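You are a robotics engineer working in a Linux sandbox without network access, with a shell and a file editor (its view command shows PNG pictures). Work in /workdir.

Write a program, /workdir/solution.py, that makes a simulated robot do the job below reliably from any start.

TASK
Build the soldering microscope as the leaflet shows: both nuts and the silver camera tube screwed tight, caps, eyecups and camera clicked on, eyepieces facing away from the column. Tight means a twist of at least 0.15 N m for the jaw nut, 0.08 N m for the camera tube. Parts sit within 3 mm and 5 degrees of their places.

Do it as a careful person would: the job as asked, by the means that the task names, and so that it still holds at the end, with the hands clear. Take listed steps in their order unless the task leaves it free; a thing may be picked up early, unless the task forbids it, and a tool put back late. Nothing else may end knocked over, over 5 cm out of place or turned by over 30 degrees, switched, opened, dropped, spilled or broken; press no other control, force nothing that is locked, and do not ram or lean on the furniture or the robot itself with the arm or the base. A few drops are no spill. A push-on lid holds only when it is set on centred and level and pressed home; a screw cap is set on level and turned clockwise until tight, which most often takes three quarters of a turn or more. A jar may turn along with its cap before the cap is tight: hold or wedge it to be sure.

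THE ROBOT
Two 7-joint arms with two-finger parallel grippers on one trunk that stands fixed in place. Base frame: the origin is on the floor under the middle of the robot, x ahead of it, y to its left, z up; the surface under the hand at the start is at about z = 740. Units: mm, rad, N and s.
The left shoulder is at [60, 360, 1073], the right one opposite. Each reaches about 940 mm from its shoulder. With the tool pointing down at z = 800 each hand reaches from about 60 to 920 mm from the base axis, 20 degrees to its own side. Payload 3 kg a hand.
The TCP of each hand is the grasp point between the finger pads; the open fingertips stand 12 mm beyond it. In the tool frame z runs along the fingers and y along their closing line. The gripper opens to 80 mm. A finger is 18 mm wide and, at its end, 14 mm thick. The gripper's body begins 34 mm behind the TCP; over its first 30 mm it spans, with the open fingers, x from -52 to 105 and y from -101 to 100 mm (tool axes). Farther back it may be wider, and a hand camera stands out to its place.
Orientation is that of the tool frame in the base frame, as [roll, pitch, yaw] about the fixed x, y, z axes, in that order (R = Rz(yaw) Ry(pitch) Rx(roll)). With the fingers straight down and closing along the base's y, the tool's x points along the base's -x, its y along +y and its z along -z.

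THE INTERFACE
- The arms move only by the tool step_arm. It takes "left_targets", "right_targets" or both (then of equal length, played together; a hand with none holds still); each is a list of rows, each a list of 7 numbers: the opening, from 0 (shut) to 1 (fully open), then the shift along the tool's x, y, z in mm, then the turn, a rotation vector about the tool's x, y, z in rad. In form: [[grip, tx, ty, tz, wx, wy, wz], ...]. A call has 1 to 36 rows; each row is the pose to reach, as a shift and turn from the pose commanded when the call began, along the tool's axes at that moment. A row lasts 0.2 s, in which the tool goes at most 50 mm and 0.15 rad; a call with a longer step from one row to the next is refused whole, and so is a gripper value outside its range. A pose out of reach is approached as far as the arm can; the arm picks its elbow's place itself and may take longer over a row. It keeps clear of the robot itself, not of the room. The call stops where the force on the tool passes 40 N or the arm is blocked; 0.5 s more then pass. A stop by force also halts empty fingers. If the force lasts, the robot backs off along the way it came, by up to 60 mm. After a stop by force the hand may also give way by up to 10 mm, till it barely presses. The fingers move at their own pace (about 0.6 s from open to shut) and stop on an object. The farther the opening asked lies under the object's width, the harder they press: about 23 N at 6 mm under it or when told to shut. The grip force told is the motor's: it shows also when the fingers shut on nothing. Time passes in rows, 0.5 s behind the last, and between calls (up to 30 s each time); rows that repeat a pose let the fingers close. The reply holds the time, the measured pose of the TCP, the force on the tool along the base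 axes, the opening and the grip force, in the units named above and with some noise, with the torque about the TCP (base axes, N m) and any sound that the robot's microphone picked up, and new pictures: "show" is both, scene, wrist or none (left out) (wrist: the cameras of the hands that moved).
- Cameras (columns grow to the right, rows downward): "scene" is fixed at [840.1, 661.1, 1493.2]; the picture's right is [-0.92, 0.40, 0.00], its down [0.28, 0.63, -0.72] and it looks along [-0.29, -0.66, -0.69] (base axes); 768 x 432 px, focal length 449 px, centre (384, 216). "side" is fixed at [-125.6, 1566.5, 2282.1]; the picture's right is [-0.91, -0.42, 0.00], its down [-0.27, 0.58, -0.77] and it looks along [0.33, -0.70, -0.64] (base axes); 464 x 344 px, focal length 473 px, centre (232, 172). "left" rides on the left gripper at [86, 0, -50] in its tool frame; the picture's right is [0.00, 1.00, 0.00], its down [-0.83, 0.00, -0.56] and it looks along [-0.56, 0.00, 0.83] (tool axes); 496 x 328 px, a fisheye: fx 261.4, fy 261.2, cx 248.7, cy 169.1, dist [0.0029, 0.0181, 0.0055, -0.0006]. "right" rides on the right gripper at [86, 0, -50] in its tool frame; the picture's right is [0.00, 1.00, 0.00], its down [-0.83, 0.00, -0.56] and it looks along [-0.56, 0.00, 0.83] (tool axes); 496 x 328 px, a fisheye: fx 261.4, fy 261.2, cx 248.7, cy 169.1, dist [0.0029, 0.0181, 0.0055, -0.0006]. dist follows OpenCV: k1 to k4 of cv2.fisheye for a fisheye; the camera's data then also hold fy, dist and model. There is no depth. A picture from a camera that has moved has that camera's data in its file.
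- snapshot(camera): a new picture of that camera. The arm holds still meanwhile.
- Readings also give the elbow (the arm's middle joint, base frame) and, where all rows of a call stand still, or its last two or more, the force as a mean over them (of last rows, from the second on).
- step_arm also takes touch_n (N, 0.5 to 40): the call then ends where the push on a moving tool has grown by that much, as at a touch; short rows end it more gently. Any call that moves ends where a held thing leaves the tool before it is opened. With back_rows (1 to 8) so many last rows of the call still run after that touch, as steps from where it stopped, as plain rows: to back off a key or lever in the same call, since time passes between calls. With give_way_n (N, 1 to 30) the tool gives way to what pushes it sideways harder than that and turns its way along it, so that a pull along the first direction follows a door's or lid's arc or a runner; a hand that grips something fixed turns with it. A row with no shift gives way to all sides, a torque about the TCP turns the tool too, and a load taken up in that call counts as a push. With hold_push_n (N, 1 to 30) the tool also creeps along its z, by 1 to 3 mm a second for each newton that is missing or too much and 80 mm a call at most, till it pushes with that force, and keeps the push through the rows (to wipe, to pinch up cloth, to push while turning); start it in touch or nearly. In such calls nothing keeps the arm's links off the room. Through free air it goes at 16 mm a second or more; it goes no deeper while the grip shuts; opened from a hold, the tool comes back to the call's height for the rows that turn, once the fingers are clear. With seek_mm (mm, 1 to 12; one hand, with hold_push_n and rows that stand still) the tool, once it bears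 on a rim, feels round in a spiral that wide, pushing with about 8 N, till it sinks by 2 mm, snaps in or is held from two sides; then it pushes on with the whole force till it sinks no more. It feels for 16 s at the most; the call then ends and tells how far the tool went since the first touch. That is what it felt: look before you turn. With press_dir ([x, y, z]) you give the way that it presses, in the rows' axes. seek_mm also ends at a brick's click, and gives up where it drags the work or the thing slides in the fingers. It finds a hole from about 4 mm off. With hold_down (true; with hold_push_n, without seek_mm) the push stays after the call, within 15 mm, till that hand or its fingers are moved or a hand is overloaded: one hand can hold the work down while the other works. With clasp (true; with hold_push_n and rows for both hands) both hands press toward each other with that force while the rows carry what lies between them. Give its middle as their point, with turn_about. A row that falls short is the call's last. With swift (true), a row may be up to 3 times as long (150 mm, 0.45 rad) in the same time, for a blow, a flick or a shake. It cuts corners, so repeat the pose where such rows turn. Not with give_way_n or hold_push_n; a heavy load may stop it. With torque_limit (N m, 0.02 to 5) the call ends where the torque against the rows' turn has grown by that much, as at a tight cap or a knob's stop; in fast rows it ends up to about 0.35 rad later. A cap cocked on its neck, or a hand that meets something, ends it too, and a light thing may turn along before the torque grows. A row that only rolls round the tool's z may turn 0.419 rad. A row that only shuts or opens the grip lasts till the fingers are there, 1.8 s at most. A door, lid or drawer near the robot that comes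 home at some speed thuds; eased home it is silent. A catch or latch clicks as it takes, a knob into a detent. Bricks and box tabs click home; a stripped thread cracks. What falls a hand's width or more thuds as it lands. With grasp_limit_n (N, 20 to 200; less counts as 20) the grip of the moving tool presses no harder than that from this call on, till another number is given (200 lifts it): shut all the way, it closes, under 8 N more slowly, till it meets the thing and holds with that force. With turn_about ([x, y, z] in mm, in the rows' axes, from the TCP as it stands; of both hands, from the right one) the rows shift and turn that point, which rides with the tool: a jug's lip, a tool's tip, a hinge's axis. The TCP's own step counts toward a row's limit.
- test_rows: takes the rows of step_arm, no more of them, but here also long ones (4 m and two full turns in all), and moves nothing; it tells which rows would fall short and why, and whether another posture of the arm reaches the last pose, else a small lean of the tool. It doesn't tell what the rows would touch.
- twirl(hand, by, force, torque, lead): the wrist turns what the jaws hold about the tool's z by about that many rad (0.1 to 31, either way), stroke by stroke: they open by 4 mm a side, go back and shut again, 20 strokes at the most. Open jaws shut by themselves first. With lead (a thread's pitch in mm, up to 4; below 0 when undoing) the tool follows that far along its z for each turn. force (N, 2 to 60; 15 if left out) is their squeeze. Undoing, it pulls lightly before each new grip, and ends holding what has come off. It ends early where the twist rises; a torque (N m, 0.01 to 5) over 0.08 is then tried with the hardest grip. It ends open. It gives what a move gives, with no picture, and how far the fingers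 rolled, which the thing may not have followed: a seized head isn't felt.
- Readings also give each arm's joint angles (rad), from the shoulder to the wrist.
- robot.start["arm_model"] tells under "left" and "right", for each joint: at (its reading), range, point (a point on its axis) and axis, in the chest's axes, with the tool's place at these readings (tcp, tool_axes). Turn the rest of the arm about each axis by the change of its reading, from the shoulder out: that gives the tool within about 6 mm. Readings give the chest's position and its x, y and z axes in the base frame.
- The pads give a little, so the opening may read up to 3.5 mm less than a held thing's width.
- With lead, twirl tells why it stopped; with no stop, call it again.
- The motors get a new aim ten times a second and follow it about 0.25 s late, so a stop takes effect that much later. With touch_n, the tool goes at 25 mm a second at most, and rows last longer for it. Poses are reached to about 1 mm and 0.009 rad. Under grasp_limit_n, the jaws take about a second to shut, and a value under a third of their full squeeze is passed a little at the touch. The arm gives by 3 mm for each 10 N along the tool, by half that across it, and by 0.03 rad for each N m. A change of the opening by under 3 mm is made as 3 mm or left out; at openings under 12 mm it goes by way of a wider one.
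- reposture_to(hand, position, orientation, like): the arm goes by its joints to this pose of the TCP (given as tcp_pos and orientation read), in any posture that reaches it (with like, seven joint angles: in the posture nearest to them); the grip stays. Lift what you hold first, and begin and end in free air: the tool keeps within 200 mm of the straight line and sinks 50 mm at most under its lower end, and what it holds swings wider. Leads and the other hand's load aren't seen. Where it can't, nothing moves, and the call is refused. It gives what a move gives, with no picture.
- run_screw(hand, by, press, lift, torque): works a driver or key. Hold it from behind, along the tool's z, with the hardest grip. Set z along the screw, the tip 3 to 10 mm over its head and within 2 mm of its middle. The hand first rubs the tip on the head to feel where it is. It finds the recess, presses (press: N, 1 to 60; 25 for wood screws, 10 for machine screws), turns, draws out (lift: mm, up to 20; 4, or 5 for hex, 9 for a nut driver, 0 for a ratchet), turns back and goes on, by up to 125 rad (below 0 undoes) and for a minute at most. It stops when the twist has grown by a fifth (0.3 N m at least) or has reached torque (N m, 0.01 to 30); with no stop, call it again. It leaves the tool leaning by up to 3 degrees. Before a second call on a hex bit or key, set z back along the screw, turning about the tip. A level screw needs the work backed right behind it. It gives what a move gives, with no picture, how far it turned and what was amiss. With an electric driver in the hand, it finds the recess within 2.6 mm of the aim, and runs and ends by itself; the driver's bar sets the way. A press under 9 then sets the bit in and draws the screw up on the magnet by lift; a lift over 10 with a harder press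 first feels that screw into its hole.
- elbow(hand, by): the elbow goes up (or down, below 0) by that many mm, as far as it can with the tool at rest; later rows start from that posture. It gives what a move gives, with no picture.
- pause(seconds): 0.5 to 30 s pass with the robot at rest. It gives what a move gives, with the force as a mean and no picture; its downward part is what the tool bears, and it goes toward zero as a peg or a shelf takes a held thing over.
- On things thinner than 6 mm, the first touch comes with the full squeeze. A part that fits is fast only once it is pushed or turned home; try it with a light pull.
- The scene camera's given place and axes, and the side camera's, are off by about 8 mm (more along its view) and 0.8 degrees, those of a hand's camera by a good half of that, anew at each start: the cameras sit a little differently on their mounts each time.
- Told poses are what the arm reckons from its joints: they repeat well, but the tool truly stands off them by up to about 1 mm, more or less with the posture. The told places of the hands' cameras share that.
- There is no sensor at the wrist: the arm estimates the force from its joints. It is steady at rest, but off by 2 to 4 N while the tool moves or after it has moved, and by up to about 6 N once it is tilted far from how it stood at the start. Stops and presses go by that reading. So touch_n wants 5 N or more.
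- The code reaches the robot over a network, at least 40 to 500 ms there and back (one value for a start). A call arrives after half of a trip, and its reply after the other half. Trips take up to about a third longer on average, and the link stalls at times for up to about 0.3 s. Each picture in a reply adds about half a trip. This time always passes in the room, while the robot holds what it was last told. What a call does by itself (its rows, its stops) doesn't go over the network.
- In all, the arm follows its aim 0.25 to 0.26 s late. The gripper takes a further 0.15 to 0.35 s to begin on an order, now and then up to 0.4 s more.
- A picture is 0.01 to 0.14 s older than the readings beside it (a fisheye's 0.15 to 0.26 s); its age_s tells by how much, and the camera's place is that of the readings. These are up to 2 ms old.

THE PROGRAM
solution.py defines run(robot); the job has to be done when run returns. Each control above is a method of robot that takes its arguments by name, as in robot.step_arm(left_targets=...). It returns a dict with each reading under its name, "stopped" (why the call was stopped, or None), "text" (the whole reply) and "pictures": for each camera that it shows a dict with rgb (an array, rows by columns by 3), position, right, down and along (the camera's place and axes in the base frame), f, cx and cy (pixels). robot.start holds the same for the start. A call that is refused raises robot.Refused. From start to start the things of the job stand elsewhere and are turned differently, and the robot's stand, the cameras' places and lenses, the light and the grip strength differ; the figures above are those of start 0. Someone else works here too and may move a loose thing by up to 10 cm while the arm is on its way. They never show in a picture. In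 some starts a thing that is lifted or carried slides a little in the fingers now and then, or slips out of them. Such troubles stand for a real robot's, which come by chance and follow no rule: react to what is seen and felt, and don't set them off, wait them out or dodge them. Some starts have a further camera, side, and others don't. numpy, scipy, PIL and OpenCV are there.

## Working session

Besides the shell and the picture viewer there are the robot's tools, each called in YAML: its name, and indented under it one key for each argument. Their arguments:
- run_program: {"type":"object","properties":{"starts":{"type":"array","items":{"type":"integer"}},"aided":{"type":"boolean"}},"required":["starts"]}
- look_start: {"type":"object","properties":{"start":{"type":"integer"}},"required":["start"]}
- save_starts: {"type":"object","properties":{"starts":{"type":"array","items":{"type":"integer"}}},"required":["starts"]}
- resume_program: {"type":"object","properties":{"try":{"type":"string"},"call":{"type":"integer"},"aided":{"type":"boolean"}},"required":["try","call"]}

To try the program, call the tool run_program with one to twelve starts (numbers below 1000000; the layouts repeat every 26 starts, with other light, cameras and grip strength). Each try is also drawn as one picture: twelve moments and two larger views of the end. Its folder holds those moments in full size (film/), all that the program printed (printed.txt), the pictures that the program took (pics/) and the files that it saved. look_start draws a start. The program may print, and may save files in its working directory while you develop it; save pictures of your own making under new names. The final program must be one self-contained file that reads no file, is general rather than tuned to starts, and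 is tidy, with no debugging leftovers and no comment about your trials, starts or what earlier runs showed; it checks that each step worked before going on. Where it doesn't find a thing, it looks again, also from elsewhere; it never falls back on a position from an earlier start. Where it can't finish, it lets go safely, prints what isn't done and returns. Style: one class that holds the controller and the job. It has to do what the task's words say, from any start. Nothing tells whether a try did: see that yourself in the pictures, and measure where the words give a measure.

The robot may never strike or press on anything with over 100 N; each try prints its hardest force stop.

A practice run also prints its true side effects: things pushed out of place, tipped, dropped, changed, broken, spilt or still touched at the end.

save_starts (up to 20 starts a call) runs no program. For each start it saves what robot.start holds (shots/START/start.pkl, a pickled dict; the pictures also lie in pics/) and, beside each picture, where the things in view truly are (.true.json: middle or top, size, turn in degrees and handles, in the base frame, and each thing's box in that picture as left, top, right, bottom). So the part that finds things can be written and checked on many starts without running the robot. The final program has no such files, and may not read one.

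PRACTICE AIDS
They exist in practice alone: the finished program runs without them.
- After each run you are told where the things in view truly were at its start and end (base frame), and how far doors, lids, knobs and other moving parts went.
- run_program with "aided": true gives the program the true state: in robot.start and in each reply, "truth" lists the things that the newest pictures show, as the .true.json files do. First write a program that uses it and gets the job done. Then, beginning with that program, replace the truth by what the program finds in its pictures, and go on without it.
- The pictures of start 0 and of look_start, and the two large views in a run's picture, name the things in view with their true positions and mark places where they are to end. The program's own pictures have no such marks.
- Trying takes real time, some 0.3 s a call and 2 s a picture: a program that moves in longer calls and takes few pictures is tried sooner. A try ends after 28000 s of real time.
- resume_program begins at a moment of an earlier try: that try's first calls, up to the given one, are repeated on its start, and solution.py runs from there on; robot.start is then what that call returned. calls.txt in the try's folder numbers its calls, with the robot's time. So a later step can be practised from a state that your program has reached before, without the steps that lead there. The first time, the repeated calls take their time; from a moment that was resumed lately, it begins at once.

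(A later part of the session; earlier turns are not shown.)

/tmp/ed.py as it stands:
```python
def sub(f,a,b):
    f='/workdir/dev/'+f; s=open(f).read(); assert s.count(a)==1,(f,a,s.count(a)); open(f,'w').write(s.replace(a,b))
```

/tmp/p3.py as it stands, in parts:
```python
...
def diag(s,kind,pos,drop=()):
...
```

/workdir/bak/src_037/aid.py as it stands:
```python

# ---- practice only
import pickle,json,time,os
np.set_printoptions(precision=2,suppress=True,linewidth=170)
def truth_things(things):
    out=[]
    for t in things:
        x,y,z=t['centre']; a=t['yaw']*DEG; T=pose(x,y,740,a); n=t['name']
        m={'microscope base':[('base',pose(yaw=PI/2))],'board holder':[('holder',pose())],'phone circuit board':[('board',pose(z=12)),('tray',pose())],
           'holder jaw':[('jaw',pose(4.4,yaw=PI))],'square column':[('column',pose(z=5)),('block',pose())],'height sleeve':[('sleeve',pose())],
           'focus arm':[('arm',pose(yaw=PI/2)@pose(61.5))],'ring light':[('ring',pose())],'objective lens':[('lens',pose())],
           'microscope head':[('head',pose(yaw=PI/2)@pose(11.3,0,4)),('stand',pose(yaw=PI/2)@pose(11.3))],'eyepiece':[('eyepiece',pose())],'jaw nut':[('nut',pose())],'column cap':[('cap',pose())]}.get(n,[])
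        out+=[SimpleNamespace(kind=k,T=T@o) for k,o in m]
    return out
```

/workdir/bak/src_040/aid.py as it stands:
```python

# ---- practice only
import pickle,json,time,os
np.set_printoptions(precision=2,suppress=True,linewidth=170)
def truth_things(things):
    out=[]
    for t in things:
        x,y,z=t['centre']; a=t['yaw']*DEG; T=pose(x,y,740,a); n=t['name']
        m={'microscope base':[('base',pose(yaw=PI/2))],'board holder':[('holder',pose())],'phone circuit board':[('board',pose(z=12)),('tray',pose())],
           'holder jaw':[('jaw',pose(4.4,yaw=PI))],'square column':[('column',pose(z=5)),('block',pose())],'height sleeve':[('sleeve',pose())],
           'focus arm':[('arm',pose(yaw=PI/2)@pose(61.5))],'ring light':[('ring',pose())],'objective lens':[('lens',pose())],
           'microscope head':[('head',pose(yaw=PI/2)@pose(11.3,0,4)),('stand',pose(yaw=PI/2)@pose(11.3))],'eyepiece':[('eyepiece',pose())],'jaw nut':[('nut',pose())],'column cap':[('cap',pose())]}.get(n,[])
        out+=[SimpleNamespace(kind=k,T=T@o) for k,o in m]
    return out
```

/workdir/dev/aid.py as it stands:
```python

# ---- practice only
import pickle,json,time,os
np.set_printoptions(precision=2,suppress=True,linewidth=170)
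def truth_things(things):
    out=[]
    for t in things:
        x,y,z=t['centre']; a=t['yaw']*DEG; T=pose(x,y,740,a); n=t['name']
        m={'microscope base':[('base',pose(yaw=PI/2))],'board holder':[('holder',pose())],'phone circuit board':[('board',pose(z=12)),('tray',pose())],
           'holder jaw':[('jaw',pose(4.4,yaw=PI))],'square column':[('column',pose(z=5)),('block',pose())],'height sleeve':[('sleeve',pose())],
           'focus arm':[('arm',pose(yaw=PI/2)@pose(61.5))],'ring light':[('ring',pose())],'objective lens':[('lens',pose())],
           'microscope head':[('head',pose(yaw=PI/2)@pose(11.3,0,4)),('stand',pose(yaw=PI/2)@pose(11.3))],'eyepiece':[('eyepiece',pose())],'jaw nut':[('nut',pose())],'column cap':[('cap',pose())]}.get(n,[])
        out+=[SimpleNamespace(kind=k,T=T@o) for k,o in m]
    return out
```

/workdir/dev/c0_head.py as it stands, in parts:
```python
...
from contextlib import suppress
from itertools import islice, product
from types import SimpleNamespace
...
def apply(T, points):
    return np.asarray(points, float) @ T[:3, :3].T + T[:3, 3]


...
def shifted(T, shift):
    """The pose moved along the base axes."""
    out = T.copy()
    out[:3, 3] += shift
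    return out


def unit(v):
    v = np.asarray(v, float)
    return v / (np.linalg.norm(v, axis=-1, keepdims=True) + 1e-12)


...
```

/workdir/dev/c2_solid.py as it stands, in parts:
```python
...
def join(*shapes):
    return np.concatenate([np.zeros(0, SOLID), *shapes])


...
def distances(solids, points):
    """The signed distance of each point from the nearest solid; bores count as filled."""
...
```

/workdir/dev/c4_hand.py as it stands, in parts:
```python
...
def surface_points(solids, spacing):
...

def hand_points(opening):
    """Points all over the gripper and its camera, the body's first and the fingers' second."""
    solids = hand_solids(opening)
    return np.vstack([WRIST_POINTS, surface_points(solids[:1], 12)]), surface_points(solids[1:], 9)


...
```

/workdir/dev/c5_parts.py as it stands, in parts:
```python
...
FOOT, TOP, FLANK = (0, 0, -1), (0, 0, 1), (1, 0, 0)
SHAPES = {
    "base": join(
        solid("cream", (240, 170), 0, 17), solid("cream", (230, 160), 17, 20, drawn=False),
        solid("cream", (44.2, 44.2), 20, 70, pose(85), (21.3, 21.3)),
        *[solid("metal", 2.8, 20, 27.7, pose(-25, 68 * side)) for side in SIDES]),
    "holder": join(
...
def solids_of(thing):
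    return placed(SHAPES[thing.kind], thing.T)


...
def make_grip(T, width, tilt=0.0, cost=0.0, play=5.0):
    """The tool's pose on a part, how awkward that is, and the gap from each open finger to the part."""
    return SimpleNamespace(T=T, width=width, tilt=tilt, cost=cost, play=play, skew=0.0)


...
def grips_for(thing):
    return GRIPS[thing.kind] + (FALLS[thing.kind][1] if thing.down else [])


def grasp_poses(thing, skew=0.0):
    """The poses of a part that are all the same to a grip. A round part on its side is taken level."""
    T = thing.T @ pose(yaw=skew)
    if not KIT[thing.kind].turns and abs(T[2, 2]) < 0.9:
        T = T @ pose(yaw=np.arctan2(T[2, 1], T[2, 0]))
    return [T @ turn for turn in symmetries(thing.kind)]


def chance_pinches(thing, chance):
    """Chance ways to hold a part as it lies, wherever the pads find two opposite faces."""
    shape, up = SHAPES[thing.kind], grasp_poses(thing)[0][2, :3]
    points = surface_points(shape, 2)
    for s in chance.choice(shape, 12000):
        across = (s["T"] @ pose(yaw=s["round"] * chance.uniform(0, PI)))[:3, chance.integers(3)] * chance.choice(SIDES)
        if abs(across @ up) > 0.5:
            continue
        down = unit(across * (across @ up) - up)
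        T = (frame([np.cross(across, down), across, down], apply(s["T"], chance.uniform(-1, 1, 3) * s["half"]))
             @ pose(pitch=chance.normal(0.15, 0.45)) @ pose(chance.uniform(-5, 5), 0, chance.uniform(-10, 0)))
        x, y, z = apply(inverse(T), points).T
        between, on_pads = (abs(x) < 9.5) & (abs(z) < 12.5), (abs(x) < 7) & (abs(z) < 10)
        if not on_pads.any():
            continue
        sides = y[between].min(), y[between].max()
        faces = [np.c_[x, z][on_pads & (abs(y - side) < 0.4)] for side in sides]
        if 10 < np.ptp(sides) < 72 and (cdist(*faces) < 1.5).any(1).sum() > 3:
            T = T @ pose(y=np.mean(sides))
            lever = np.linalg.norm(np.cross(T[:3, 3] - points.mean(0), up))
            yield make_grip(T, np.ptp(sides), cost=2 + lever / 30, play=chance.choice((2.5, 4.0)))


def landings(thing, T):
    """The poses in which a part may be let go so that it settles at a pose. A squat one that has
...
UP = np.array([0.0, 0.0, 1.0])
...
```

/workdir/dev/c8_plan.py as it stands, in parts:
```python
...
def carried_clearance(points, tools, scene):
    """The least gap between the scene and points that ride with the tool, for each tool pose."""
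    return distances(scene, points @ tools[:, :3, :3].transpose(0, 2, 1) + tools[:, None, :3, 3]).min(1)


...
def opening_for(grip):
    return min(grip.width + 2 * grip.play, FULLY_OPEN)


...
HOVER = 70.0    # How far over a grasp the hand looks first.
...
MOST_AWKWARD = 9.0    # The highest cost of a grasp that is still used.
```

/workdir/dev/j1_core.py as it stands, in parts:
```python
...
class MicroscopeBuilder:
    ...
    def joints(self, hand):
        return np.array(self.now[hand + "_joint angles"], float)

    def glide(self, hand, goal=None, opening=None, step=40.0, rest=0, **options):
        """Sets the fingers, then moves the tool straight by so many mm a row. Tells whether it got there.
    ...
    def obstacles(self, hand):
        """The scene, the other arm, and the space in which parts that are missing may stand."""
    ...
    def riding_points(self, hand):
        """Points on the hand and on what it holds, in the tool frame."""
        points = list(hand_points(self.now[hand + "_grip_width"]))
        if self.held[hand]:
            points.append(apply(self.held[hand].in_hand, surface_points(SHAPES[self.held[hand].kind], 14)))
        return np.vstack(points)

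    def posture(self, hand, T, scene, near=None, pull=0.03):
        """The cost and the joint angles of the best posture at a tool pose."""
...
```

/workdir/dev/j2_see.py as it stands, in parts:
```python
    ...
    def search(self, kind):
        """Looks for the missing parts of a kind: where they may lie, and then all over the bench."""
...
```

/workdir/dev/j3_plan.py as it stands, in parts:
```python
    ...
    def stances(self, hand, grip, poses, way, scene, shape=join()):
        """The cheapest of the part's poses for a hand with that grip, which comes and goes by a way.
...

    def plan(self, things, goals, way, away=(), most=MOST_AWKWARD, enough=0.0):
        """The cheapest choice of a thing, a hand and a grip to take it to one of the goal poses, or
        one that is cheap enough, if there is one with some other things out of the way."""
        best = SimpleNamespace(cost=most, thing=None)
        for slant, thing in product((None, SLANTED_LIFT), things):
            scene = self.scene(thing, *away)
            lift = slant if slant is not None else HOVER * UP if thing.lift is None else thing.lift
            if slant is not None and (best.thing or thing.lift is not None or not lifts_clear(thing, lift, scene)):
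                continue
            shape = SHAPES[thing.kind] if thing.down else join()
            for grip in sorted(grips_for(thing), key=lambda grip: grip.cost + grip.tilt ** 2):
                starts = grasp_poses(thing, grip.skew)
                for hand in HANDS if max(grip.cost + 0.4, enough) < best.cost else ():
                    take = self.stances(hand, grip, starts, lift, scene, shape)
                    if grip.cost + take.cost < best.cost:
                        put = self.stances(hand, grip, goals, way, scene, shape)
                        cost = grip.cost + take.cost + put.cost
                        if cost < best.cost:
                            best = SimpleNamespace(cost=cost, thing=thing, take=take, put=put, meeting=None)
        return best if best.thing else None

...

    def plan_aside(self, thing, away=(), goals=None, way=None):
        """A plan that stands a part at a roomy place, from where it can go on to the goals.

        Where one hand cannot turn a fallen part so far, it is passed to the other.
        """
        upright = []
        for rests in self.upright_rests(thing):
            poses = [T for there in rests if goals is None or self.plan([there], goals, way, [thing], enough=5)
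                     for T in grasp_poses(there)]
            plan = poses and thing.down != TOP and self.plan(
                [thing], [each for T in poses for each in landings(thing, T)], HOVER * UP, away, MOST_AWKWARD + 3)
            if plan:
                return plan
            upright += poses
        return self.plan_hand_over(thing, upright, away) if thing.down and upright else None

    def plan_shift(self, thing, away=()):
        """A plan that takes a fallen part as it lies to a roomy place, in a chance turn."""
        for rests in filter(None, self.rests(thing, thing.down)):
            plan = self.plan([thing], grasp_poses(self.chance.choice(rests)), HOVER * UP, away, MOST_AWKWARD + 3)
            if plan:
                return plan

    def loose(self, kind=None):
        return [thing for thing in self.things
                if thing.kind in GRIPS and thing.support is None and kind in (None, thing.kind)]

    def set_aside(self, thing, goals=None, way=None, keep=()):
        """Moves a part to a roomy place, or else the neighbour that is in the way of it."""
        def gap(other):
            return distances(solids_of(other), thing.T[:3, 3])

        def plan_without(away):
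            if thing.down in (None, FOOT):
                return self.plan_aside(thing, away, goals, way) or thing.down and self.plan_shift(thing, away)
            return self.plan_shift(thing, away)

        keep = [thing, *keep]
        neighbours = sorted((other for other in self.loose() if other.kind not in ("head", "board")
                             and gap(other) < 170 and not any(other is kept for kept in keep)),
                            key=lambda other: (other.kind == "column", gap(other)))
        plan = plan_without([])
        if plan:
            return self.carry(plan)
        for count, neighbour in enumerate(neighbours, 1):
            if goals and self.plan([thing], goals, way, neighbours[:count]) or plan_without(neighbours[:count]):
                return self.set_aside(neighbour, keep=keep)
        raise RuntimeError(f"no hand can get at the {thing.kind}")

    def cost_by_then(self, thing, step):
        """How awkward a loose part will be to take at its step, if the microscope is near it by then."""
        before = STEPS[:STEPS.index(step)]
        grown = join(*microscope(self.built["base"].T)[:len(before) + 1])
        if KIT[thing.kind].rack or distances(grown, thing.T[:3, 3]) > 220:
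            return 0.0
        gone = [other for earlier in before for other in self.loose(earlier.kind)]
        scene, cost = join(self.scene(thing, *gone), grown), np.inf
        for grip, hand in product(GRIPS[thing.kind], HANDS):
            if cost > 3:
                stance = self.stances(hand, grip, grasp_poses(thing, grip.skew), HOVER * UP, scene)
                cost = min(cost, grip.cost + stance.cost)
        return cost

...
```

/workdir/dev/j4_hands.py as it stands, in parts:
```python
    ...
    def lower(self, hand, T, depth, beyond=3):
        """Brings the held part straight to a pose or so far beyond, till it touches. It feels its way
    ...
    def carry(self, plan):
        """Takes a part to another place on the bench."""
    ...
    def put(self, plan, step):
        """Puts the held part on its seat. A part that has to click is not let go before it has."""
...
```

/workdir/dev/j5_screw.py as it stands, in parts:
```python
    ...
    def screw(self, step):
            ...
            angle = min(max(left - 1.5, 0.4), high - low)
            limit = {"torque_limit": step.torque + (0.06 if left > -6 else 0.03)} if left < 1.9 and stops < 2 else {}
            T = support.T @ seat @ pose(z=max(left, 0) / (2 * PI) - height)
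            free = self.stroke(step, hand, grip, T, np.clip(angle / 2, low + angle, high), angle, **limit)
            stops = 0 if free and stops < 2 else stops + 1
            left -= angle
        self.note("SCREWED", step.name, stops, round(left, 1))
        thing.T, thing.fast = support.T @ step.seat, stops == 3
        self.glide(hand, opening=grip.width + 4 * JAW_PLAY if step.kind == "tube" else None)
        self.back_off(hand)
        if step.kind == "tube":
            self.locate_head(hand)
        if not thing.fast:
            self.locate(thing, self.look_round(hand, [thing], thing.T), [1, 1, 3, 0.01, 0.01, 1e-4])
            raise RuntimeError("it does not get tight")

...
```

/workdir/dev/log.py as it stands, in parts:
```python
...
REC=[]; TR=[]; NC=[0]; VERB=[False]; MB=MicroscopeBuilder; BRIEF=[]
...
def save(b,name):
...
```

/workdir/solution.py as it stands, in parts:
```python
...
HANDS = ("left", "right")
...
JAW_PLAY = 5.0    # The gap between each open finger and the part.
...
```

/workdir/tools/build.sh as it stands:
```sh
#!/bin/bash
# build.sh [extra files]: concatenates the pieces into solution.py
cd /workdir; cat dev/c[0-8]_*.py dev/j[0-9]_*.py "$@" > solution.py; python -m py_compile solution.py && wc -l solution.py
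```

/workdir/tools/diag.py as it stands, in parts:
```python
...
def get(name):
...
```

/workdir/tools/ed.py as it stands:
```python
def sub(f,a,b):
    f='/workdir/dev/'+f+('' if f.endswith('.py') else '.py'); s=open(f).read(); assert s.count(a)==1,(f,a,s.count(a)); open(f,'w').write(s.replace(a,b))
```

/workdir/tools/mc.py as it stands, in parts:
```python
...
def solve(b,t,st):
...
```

```bash
cd /workdir && python - <<'EOF'
exec(open('tools/ed.py').read())
sub('j5_screw','grip.width + 4 * JAW_PLAY','grip.width + 4 * grip.play')
sub('j3_plan','''away=(), most=MOST_AWKWARD, enough=0.0):''','''away=(), most=MOST_AWKWARD, enough=0.0, pinches=()):''')
sub('j3_plan','''            for grip in sorted(grips_for(thing), key=lambda grip: grip.cost + grip.tilt ** 2):
''','''            for grip in sorted(pinches or grips_for(thing), key=lambda grip: grip.cost + grip.tilt ** 2):
''')
sub('j3_plan','''    def plan_aside(self, thing, away=(), goals=None, way=None):''','''    def plan_aside(self, thing, away=(), goals=None, way=None, pinches=()):''')
sub('j3_plan','''            plan = poses and thing.down != TOP and self.plan(
                [thing], [each for T in poses for each in landings(thing, T)], HOVER * UP, away, MOST_AWKWARD + 3)
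''','''            plan = poses and thing.down != TOP and self.plan(
                [thing], [each for T in poses for each in landings(thing, T)], HOVER * UP, away,
                MOST_AWKWARD + 3, pinches=pinches)
''')
sub('j3_plan','''    def plan_shift(self, thing, away=()):''','''    def plan_shift(self, thing, away, pinches):''')
sub('j3_plan','''            plan = self.plan([thing], grasp_poses(self.chance.choice(rests)), HOVER * UP, away, MOST_AWKWARD + 3)
            if plan:
                return plan
''','''            plan = self.plan([thing], grasp_poses(self.chance.choice(rests)), HOVER * UP, away,
                             MOST_AWKWARD + 3, pinches=pinches)
            if plan:
                return plan

    def pinches(self, thing, away):
        """Some chance ways to hold a part that a hand can get to."""
        def within_reach(grip):
            return any(self.stances(hand, grip, poses, HOVER * UP, scene, SHAPES[thing.kind]).cost < MOST_AWKWARD
                       for hand in HANDS)

        poses, scene = grasp_poses(thing)[:1], self.scene(thing, *away)
        return list(islice(filter(within_reach, chance_pinches(thing, self.chance)), 25))
''')
s=open('dev/j3_plan.py').read()
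a=s.index('    def set_aside('); b=s.index('    def cost_by_then')
s=s[:a]+'''    def set_aside(self, thing, goals=None, way=None, keep=()):
        """Moves a part to a roomy place, or else the neighbour that is in the way of it. If the
        usual grips do not serve, any other is tried."""
        def gap(other):
            return distances(solids_of(other), surface_points(solids_of(thing), 20)).min()

        def plan_without(away, usual):
            pinches = [] if usual else self.pinches(thing, away)
            plan = (pinches or usual and thing.down in (None, FOOT)) and self.plan_aside(thing, away, goals, way, pinches)
            return plan or thing.down and (pinches or usual) and self.plan_shift(thing, away, pinches)

        keep = [thing, *keep]
        neighbours = sorted((other for other in self.loose() if other.kind not in ("head", "board")
                             and gap(other) < 150 and not any(other is kept for kept in keep)),
                            key=lambda other: (other.kind == "column", gap(other)))
        for usual in (True, False):
            plan = plan_without([], usual)
            if plan:
                return self.carry(plan)
            for count, neighbour in enumerate(neighbours, 1):
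                away = neighbours[:count]
                if usual and goals and self.plan([thing], goals, way, away) or plan_without(away, usual):
                    return self.set_aside(neighbour, keep=keep)
        raise RuntimeError(f"no hand can get at the {thing.kind}")

'''+s[b:]
open('dev/j3_plan.py','w').write(s)
EOF
cat >> tools/diag.py <<'EOF'
EOF
cat > tools/diag2.py <<'EOF'
import sys
exec(open('/workdir/tools/diag.py').read().split("if __name__")[0])
for name in sys.argv[1:]:
    b,t,st,label=get(name); t0=time.process_time(); n=len(list(chance_pinches(t,b.chance))); t1=time.process_time(); p=b.pinches(t,[]); t2=time.process_time()
    print(label,'| samples',n,f'{t1-t0:.0f}s usable',len(p),f'{t2-t1:.0f}s',sorted({round(g.width) for g in p}),'->',solve(b,t,st),f'{time.process_time()-t2:.0f}s',flush=True)
EOF
export OMP_NUM_THREADS=1 OPENBLAS_NUM_THREADS=1; (timeout 560 python tools/diag2.py cup col 8 20 19 7 > /tmp/d1.txt 2>&1 &) ; timeout 560 python tools/diag2.py 29 36 38 50 33 > /tmp/d2.txt 2>&1; sleep 5; cat /tmp/d1.txt /tmp/d2.txt
```

```text
Traceback (most recent call last):
  File "/workdir/tools/diag2.py", line 2, in <module>
    exec(open('/workdir/tools/diag.py').read().split("if __name__")[0])
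    ~~~~^^^^^^^^^^^^^^^^^^^^^^^^^^^^^^^^^^^^^^^^^^^^^^^^^^^^^^^^^^^^^^^
  File "<string>", line 2
    exec(open('/workdir/tools/mc.py').read().split("
                                                   ^
SyntaxError: unterminated string literal (detected at line 2)
Traceback (most recent call last):
  File "/workdir/tools/diag2.py", line 2, in <module>
    exec(open('/workdir/tools/diag.py').read().split("if __name__")[0])
    ~~~~^^^^^^^^^^^^^^^^^^^^^^^^^^^^^^^^^^^^^^^^^^^^^^^^^^^^^^^^^^^^^^^
  File "<string>", line 2
    exec(open('/workdir/tools/mc.py').read().split("
                                                   ^
SyntaxError: unterminated string literal (detected at line 2)
```

```bash
cd /workdir && sed -i "2s/.*/exec(open('\/workdir\/tools\/diag.py').read())/" tools/diag2.py && export OMP_NUM_THREADS=1 OPENBLAS_NUM_THREADS=1; (timeout 500 python tools/diag2.py cup col 8 20 19 7 > /tmp/d1.txt 2>&1 &) ; timeout 500 python tools/diag2.py 29 36 38 50 33 > /tmp/d2.txt 2>&1; sleep 5; cat /tmp/d1.txt /tmp/d2.txt
```

```text
/workdir/runs/040_start127/ck_end.pkl cup (0, 0, 1) [ 608. -104.  757.] | samples 3946 2s usable 5 24s [32, 36] -> Sr0/0:4.0 Hr180/0:0.8 ok0.5 111s
/workdir/runs/041_start141/ck_end.pkl column (1, 0, 0) [715. 130. 768.] | samples 4042 3s usable 25 2s [20] -> Al0/0:8.4 ok0.8 20s
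8 133 column (1,0,0) pick [851  -1] | samples 4042 3s usable 25 5s [20] -> Al0/0:7.3 ok0.9 14s
20 136 column (1,0,0) pick [764 233] | samples 4042 3s usable 25 5s [20] -> Al0/0:9.8 ok0.8 21s
19 131 arm (0.1,0.84,-0.53) pick [597 296] | samples 263 2s usable 25 1s [27, 40] -> Al0/0:5.6 ok1.7 10s
29 136 board T way^ [561 -39] | samples 7960 2s usable 12 144s [34, 62] -> Sr0/0:4.3 Hr180/0:1.4 ok2.0 198s
```

```bash
cd /workdir && python - <<'EOF'
exec(open('tools/ed.py').read())
sub('j3_plan','''            return any(self.stances(hand, grip, poses, HOVER * UP, scene, SHAPES[thing.kind]).cost < MOST_AWKWARD
                       for hand in HANDS)

        poses, scene = grasp_poses(thing)[:1], self.scene(thing, *away)
''','''            body, fingers = (apply(T @ grip.T, points) for points in hand_points(opening_for(grip)))
            return distances(scene, fingers).min() > 0.5 and distances(scene, body).min() > 2.5 and any(
                self.stances(hand, grip, [T], HOVER * UP, scene, SHAPES[thing.kind]).cost < MOST_AWKWARD
                for hand in HANDS)

        T, scene = grasp_poses(thing)[0], self.scene(thing, *away)
''')
sub('c5_parts','yield make_grip(T, np.ptp(sides), cost','yield make_grip(T, np.ptp(sides).round(1), cost')
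sub('c4_hand','def hand_points(opening):','@cache\ndef hand_points(opening):')
sub('c0_head','from itertools','from functools import cache\nfrom itertools')
EOF
export OMP_NUM_THREADS=1 OPENBLAS_NUM_THREADS=1; (timeout 300 python tools/diag2.py 38 50 29 7 > /tmp/d1.txt 2>&1 &) ; timeout 300 python tools/diag2.py 33 36 > /tmp/d2.txt 2>&1; sleep 1; cat /tmp/d1.txt /tmp/d2.txt
```

```text
38 124 cap (1,0,0) way [532  99] | samples 8028 3s usable 25 9s [16, 28] -> Al0/0:7.0 ok0.8 15s
33 136 arm (0.1,0.84,-0.53) seat [ 803 -233] | samples 263 2s usable 7 3s [27, 40] -> Ar0/0:8.0 ok1.7 5s
36 128 nut T seat [697 -50] | samples 5443 2s usable 0 13s [] -> again FAIL 101s
```

```bash
sleep 100; cat /tmp/d1.txt
```

```text
38 124 cap (1,0,0) way [532  99] | samples 8028 3s usable 25 9s [16, 28] -> Al0/0:7.0 ok0.8 15s
50 134 eyepiece U way^ [764  -2] | samples 3896 3s usable 0 16s [] -> again FAIL 132s
```

```bash
cd /workdir && python - <<'EOF'
import glob,re
for r in sorted(glob.glob('runs/03[5-9]_*')+glob.glob('runs/04*_*')+glob.glob('runs/033_*')):
    try: L=open(r+'/trace.txt').read().split('\n')
    except: continue
    pick=None;n=0;last=None
    for l in L:
        if l.startswith('* pick'): pick=l[7:50];n=0;done=False
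        elif l.startswith('  #') and pick:
            n+=1
            if not done and 'left the tool' in l:
                m=re.search(r'#(\d+) (\w+).*p=\[([^\]]*)\]',l); print(r[5:],pick[:34],'n',n,m.group(2),m.group(3),'thud' in l); done=True
EOF
```

```text
033_start105 holder [501.49 372.65 740.03] left n 7 step_ 498.8 403.4 836.9 False
033_start107 cup [ 428.97 -123.37  740.2 ] righ n 7 step_  428.3 -123.3  756.9 False
033_start108 sleeve [776.97 188.85 739.54] left n 8 step_ 776.8 189.7 867.6 False
033_start108 head [ 832.53 -160.07  742.57] rig n 8 step_  839.2 -156.1  899.1 False
033_start111 cup [489.27 -55.39 739.96] right - n 6 step_ 490.  -54.8 757.9 False
035_start113 cup [ 583.56 -323.03  739.92] righ n 6 step_  583.6 -322.4  755.4 False
035_start114 eyepiece [ 703.29 -384.24  740.25] n 8 step_  703.  -384.   844.8 False
035_start115 jaw [553.77 373.29 739.46] left 0  n 8 step_ 553.2 373.5 823.8 False
035_start116 cup [ 481.54 -120.69  739.45] righ n 7 step_  480.8 -119.9  755.2 False
036_start0 cup [ 474.58 -187.37  740.04] left n 16 step_  611.6   15.7 1241.2 False
037_start0 cup [ 474.46 -187.28  740.09] left n 6 step_  474.3 -186.8  755.4 False
037_start0 cup [ 508.97 -354.84  757.08] righ n 5 step_  508.8 -355.1  755.6 False
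038_start119 cup [ 626.83 -168.91  740.08] righ n 6 step_  626.6 -168.6  756.7 False
039_start120 cup [ 554.19 -231.23  740.28] righ n 6 step_  553.9 -231.3  756.5 False
039_start120 cup [ 556.49 -335.25  739.78] righ n 7 step_  555.6 -335.1  756.5 False
039_start124 cup [ 350.51 -397.14  739.85] left n 6 step_  351.  -396.1  759.1 False
040_start126 arm [812.41 345.42 740.34] left 0  n 9 repos 810.7 281.5 927.6 False
040_start126 arm [810.83 290.81 740.27] left 0  n 7 step_ 810.2 291.3 856.4 False
040_start127 holder [528.1  428.25 739.88] left n 11 step_ 528.5 459.4 837.3 False
040_start127 sleeve [524.85 160.74 740.12] left n 10 repos  531.1  160.1 1051.6 True
040_start127 cup [ 457.29 -177.58  739.64] righ n 11 repos  456.2  -74.3 1081.7 True
040_start129 cup [ 428.23 -486.36  739.7 ] righ n 7 step_  427.6 -486.7  759.3 False
040_start130 cup [ 475.49 -187.07  739.82] righ n 7 step_  474.9 -187.   756.4 False
040_start131 eyepiece [ 750.74 -369.17  739.9 ] n 8 step_  751.  -368.8  844.1 False
040_start131 cup [ 373.24 -276.14  739.55] left n 6 step_  372.9 -275.3  756.  False
040_start132 cup [391.06 -85.19 739.43] left -1 n 8 step_ 389.8 -83.9 757.6 False
040_start133 cup [ 500.5  -294.34  739.65] righ n 6 step_  499.5 -293.7  757.3 False
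041_start139 cap [587.3  344.19 740.01] left 0  n 10 repos 626.5 305.7 917.3 True
041_start139 cap [604.91 430.08 740.26] left 0  n 10 repos 699.1 292.7 949.2 True
041_start142 cup [ 609.77 -147.3   739.72] righ n 7 step_  609.4 -147.2  755.4 False
041_start143 lens [ 519.37 -314.93  739.61] rig n 10 repos  518.9 -314.7  893.3 True
041_start143 lens [ 533.03 -306.88  739.59] rig n 7 step_  532.7 -307.   841.2 False
041_start145 jaw [410.56 394.67 739.9 ] left 15 n 9 repos 462.8 354.6 837.8 False
041_start145 cap [560.7  387.85 740.01] left 0  n 7 step_ 561.6 387.6 776.3 False
041_start154 column [748.16 221.64 744.35] left n 7 step_ 747.9 222.  997.3 False
041_start154 tube [527.58 -60.8  753.58] left - n 11 step_ 507.3 -66.4 827.  False
```

```bash
cd /workdir && cat > dev/r5.py <<'EOF'

# ---- practice only: lets parts fall now and then
_pick=MB.pick; _RNG=[]; DROPPED=[]
def _p(b,plan):
    _pick(b,plan); t,h=plan.thing,plan.take.hand
    if not _RNG: _RNG.append(np.random.default_rng(int(abs(b.built['base'].T[0,3])*1000)))
    rng=_RNG[0]
    if rng.random()>0.17 or len(DROPPED)>=4 or t.down: return
    pts,sc=b.riding_points(h),b.obstacles(h); goal=unit((plan.put.T[:3,3]-b.aim[h][:3,3])*[1,1,0]); T=b.aim[h]; d=0*UP
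    for _ in range(30):
        up=rng.choice([0,rng.uniform(0,60),rng.uniform(60,200)]); e=unit(goal+np.r_[rng.normal(0,.5,2),0])*rng.choice([30,80,120]); U=shifted(b.aim[h],up*UP)
        if carried_clearance(pts,np.array([shifted(U,e*k) for k in (0,.3,.6,1)]),sc).min()>10 and b.posture(h,shifted(U,e),sc,b.joints(h),3)[0]<3: T,d=U,e; break
    DROPPED.append(t.kind); b.note('TROUBLE','DROP',t.kind,T[:3,3].round().astype(int))
    b.glide(h,T); b.held[h]=None; b.opening[h]=min(80,plan.take.grip.width+8)
    b.glide(h,shifted(T,d),step=max(np.linalg.norm(d)/4,1),rest=2); b.held[h]=t
    raise RuntimeError('dropped')
MB.pick=_p
def finish(b):
    save(b,'end'); pickle.dump(REC,open('rec.pkl','wb')); open('brief.txt','w').write('; '.join(BRIEF)); print(DROPPED,'; '.join(x for x in BRIEF if 'TROUBLE' in x and 'rop' not in x.lower())[-300:]); print('calls',NC[0],'clock',b.now['clock'],'cpu',round(time.process_time()))
EOF
pkill -f diag2; cat /tmp/d1.txt | tail -2; tools/build.sh dev/aid.py dev/log.py dev/r5.py
```

```text
50 134 eyepiece U way^ [764  -2] | samples 3896 3s usable 0 16s [] -> again FAIL 132s
29 136 board T way^ [561 -39] | samples 7960 3s usable 12 13s [34, 62] -> Sr0/0:4.3 Hr180/0:1.4 ok2.0 52s
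2583 solution.py
```

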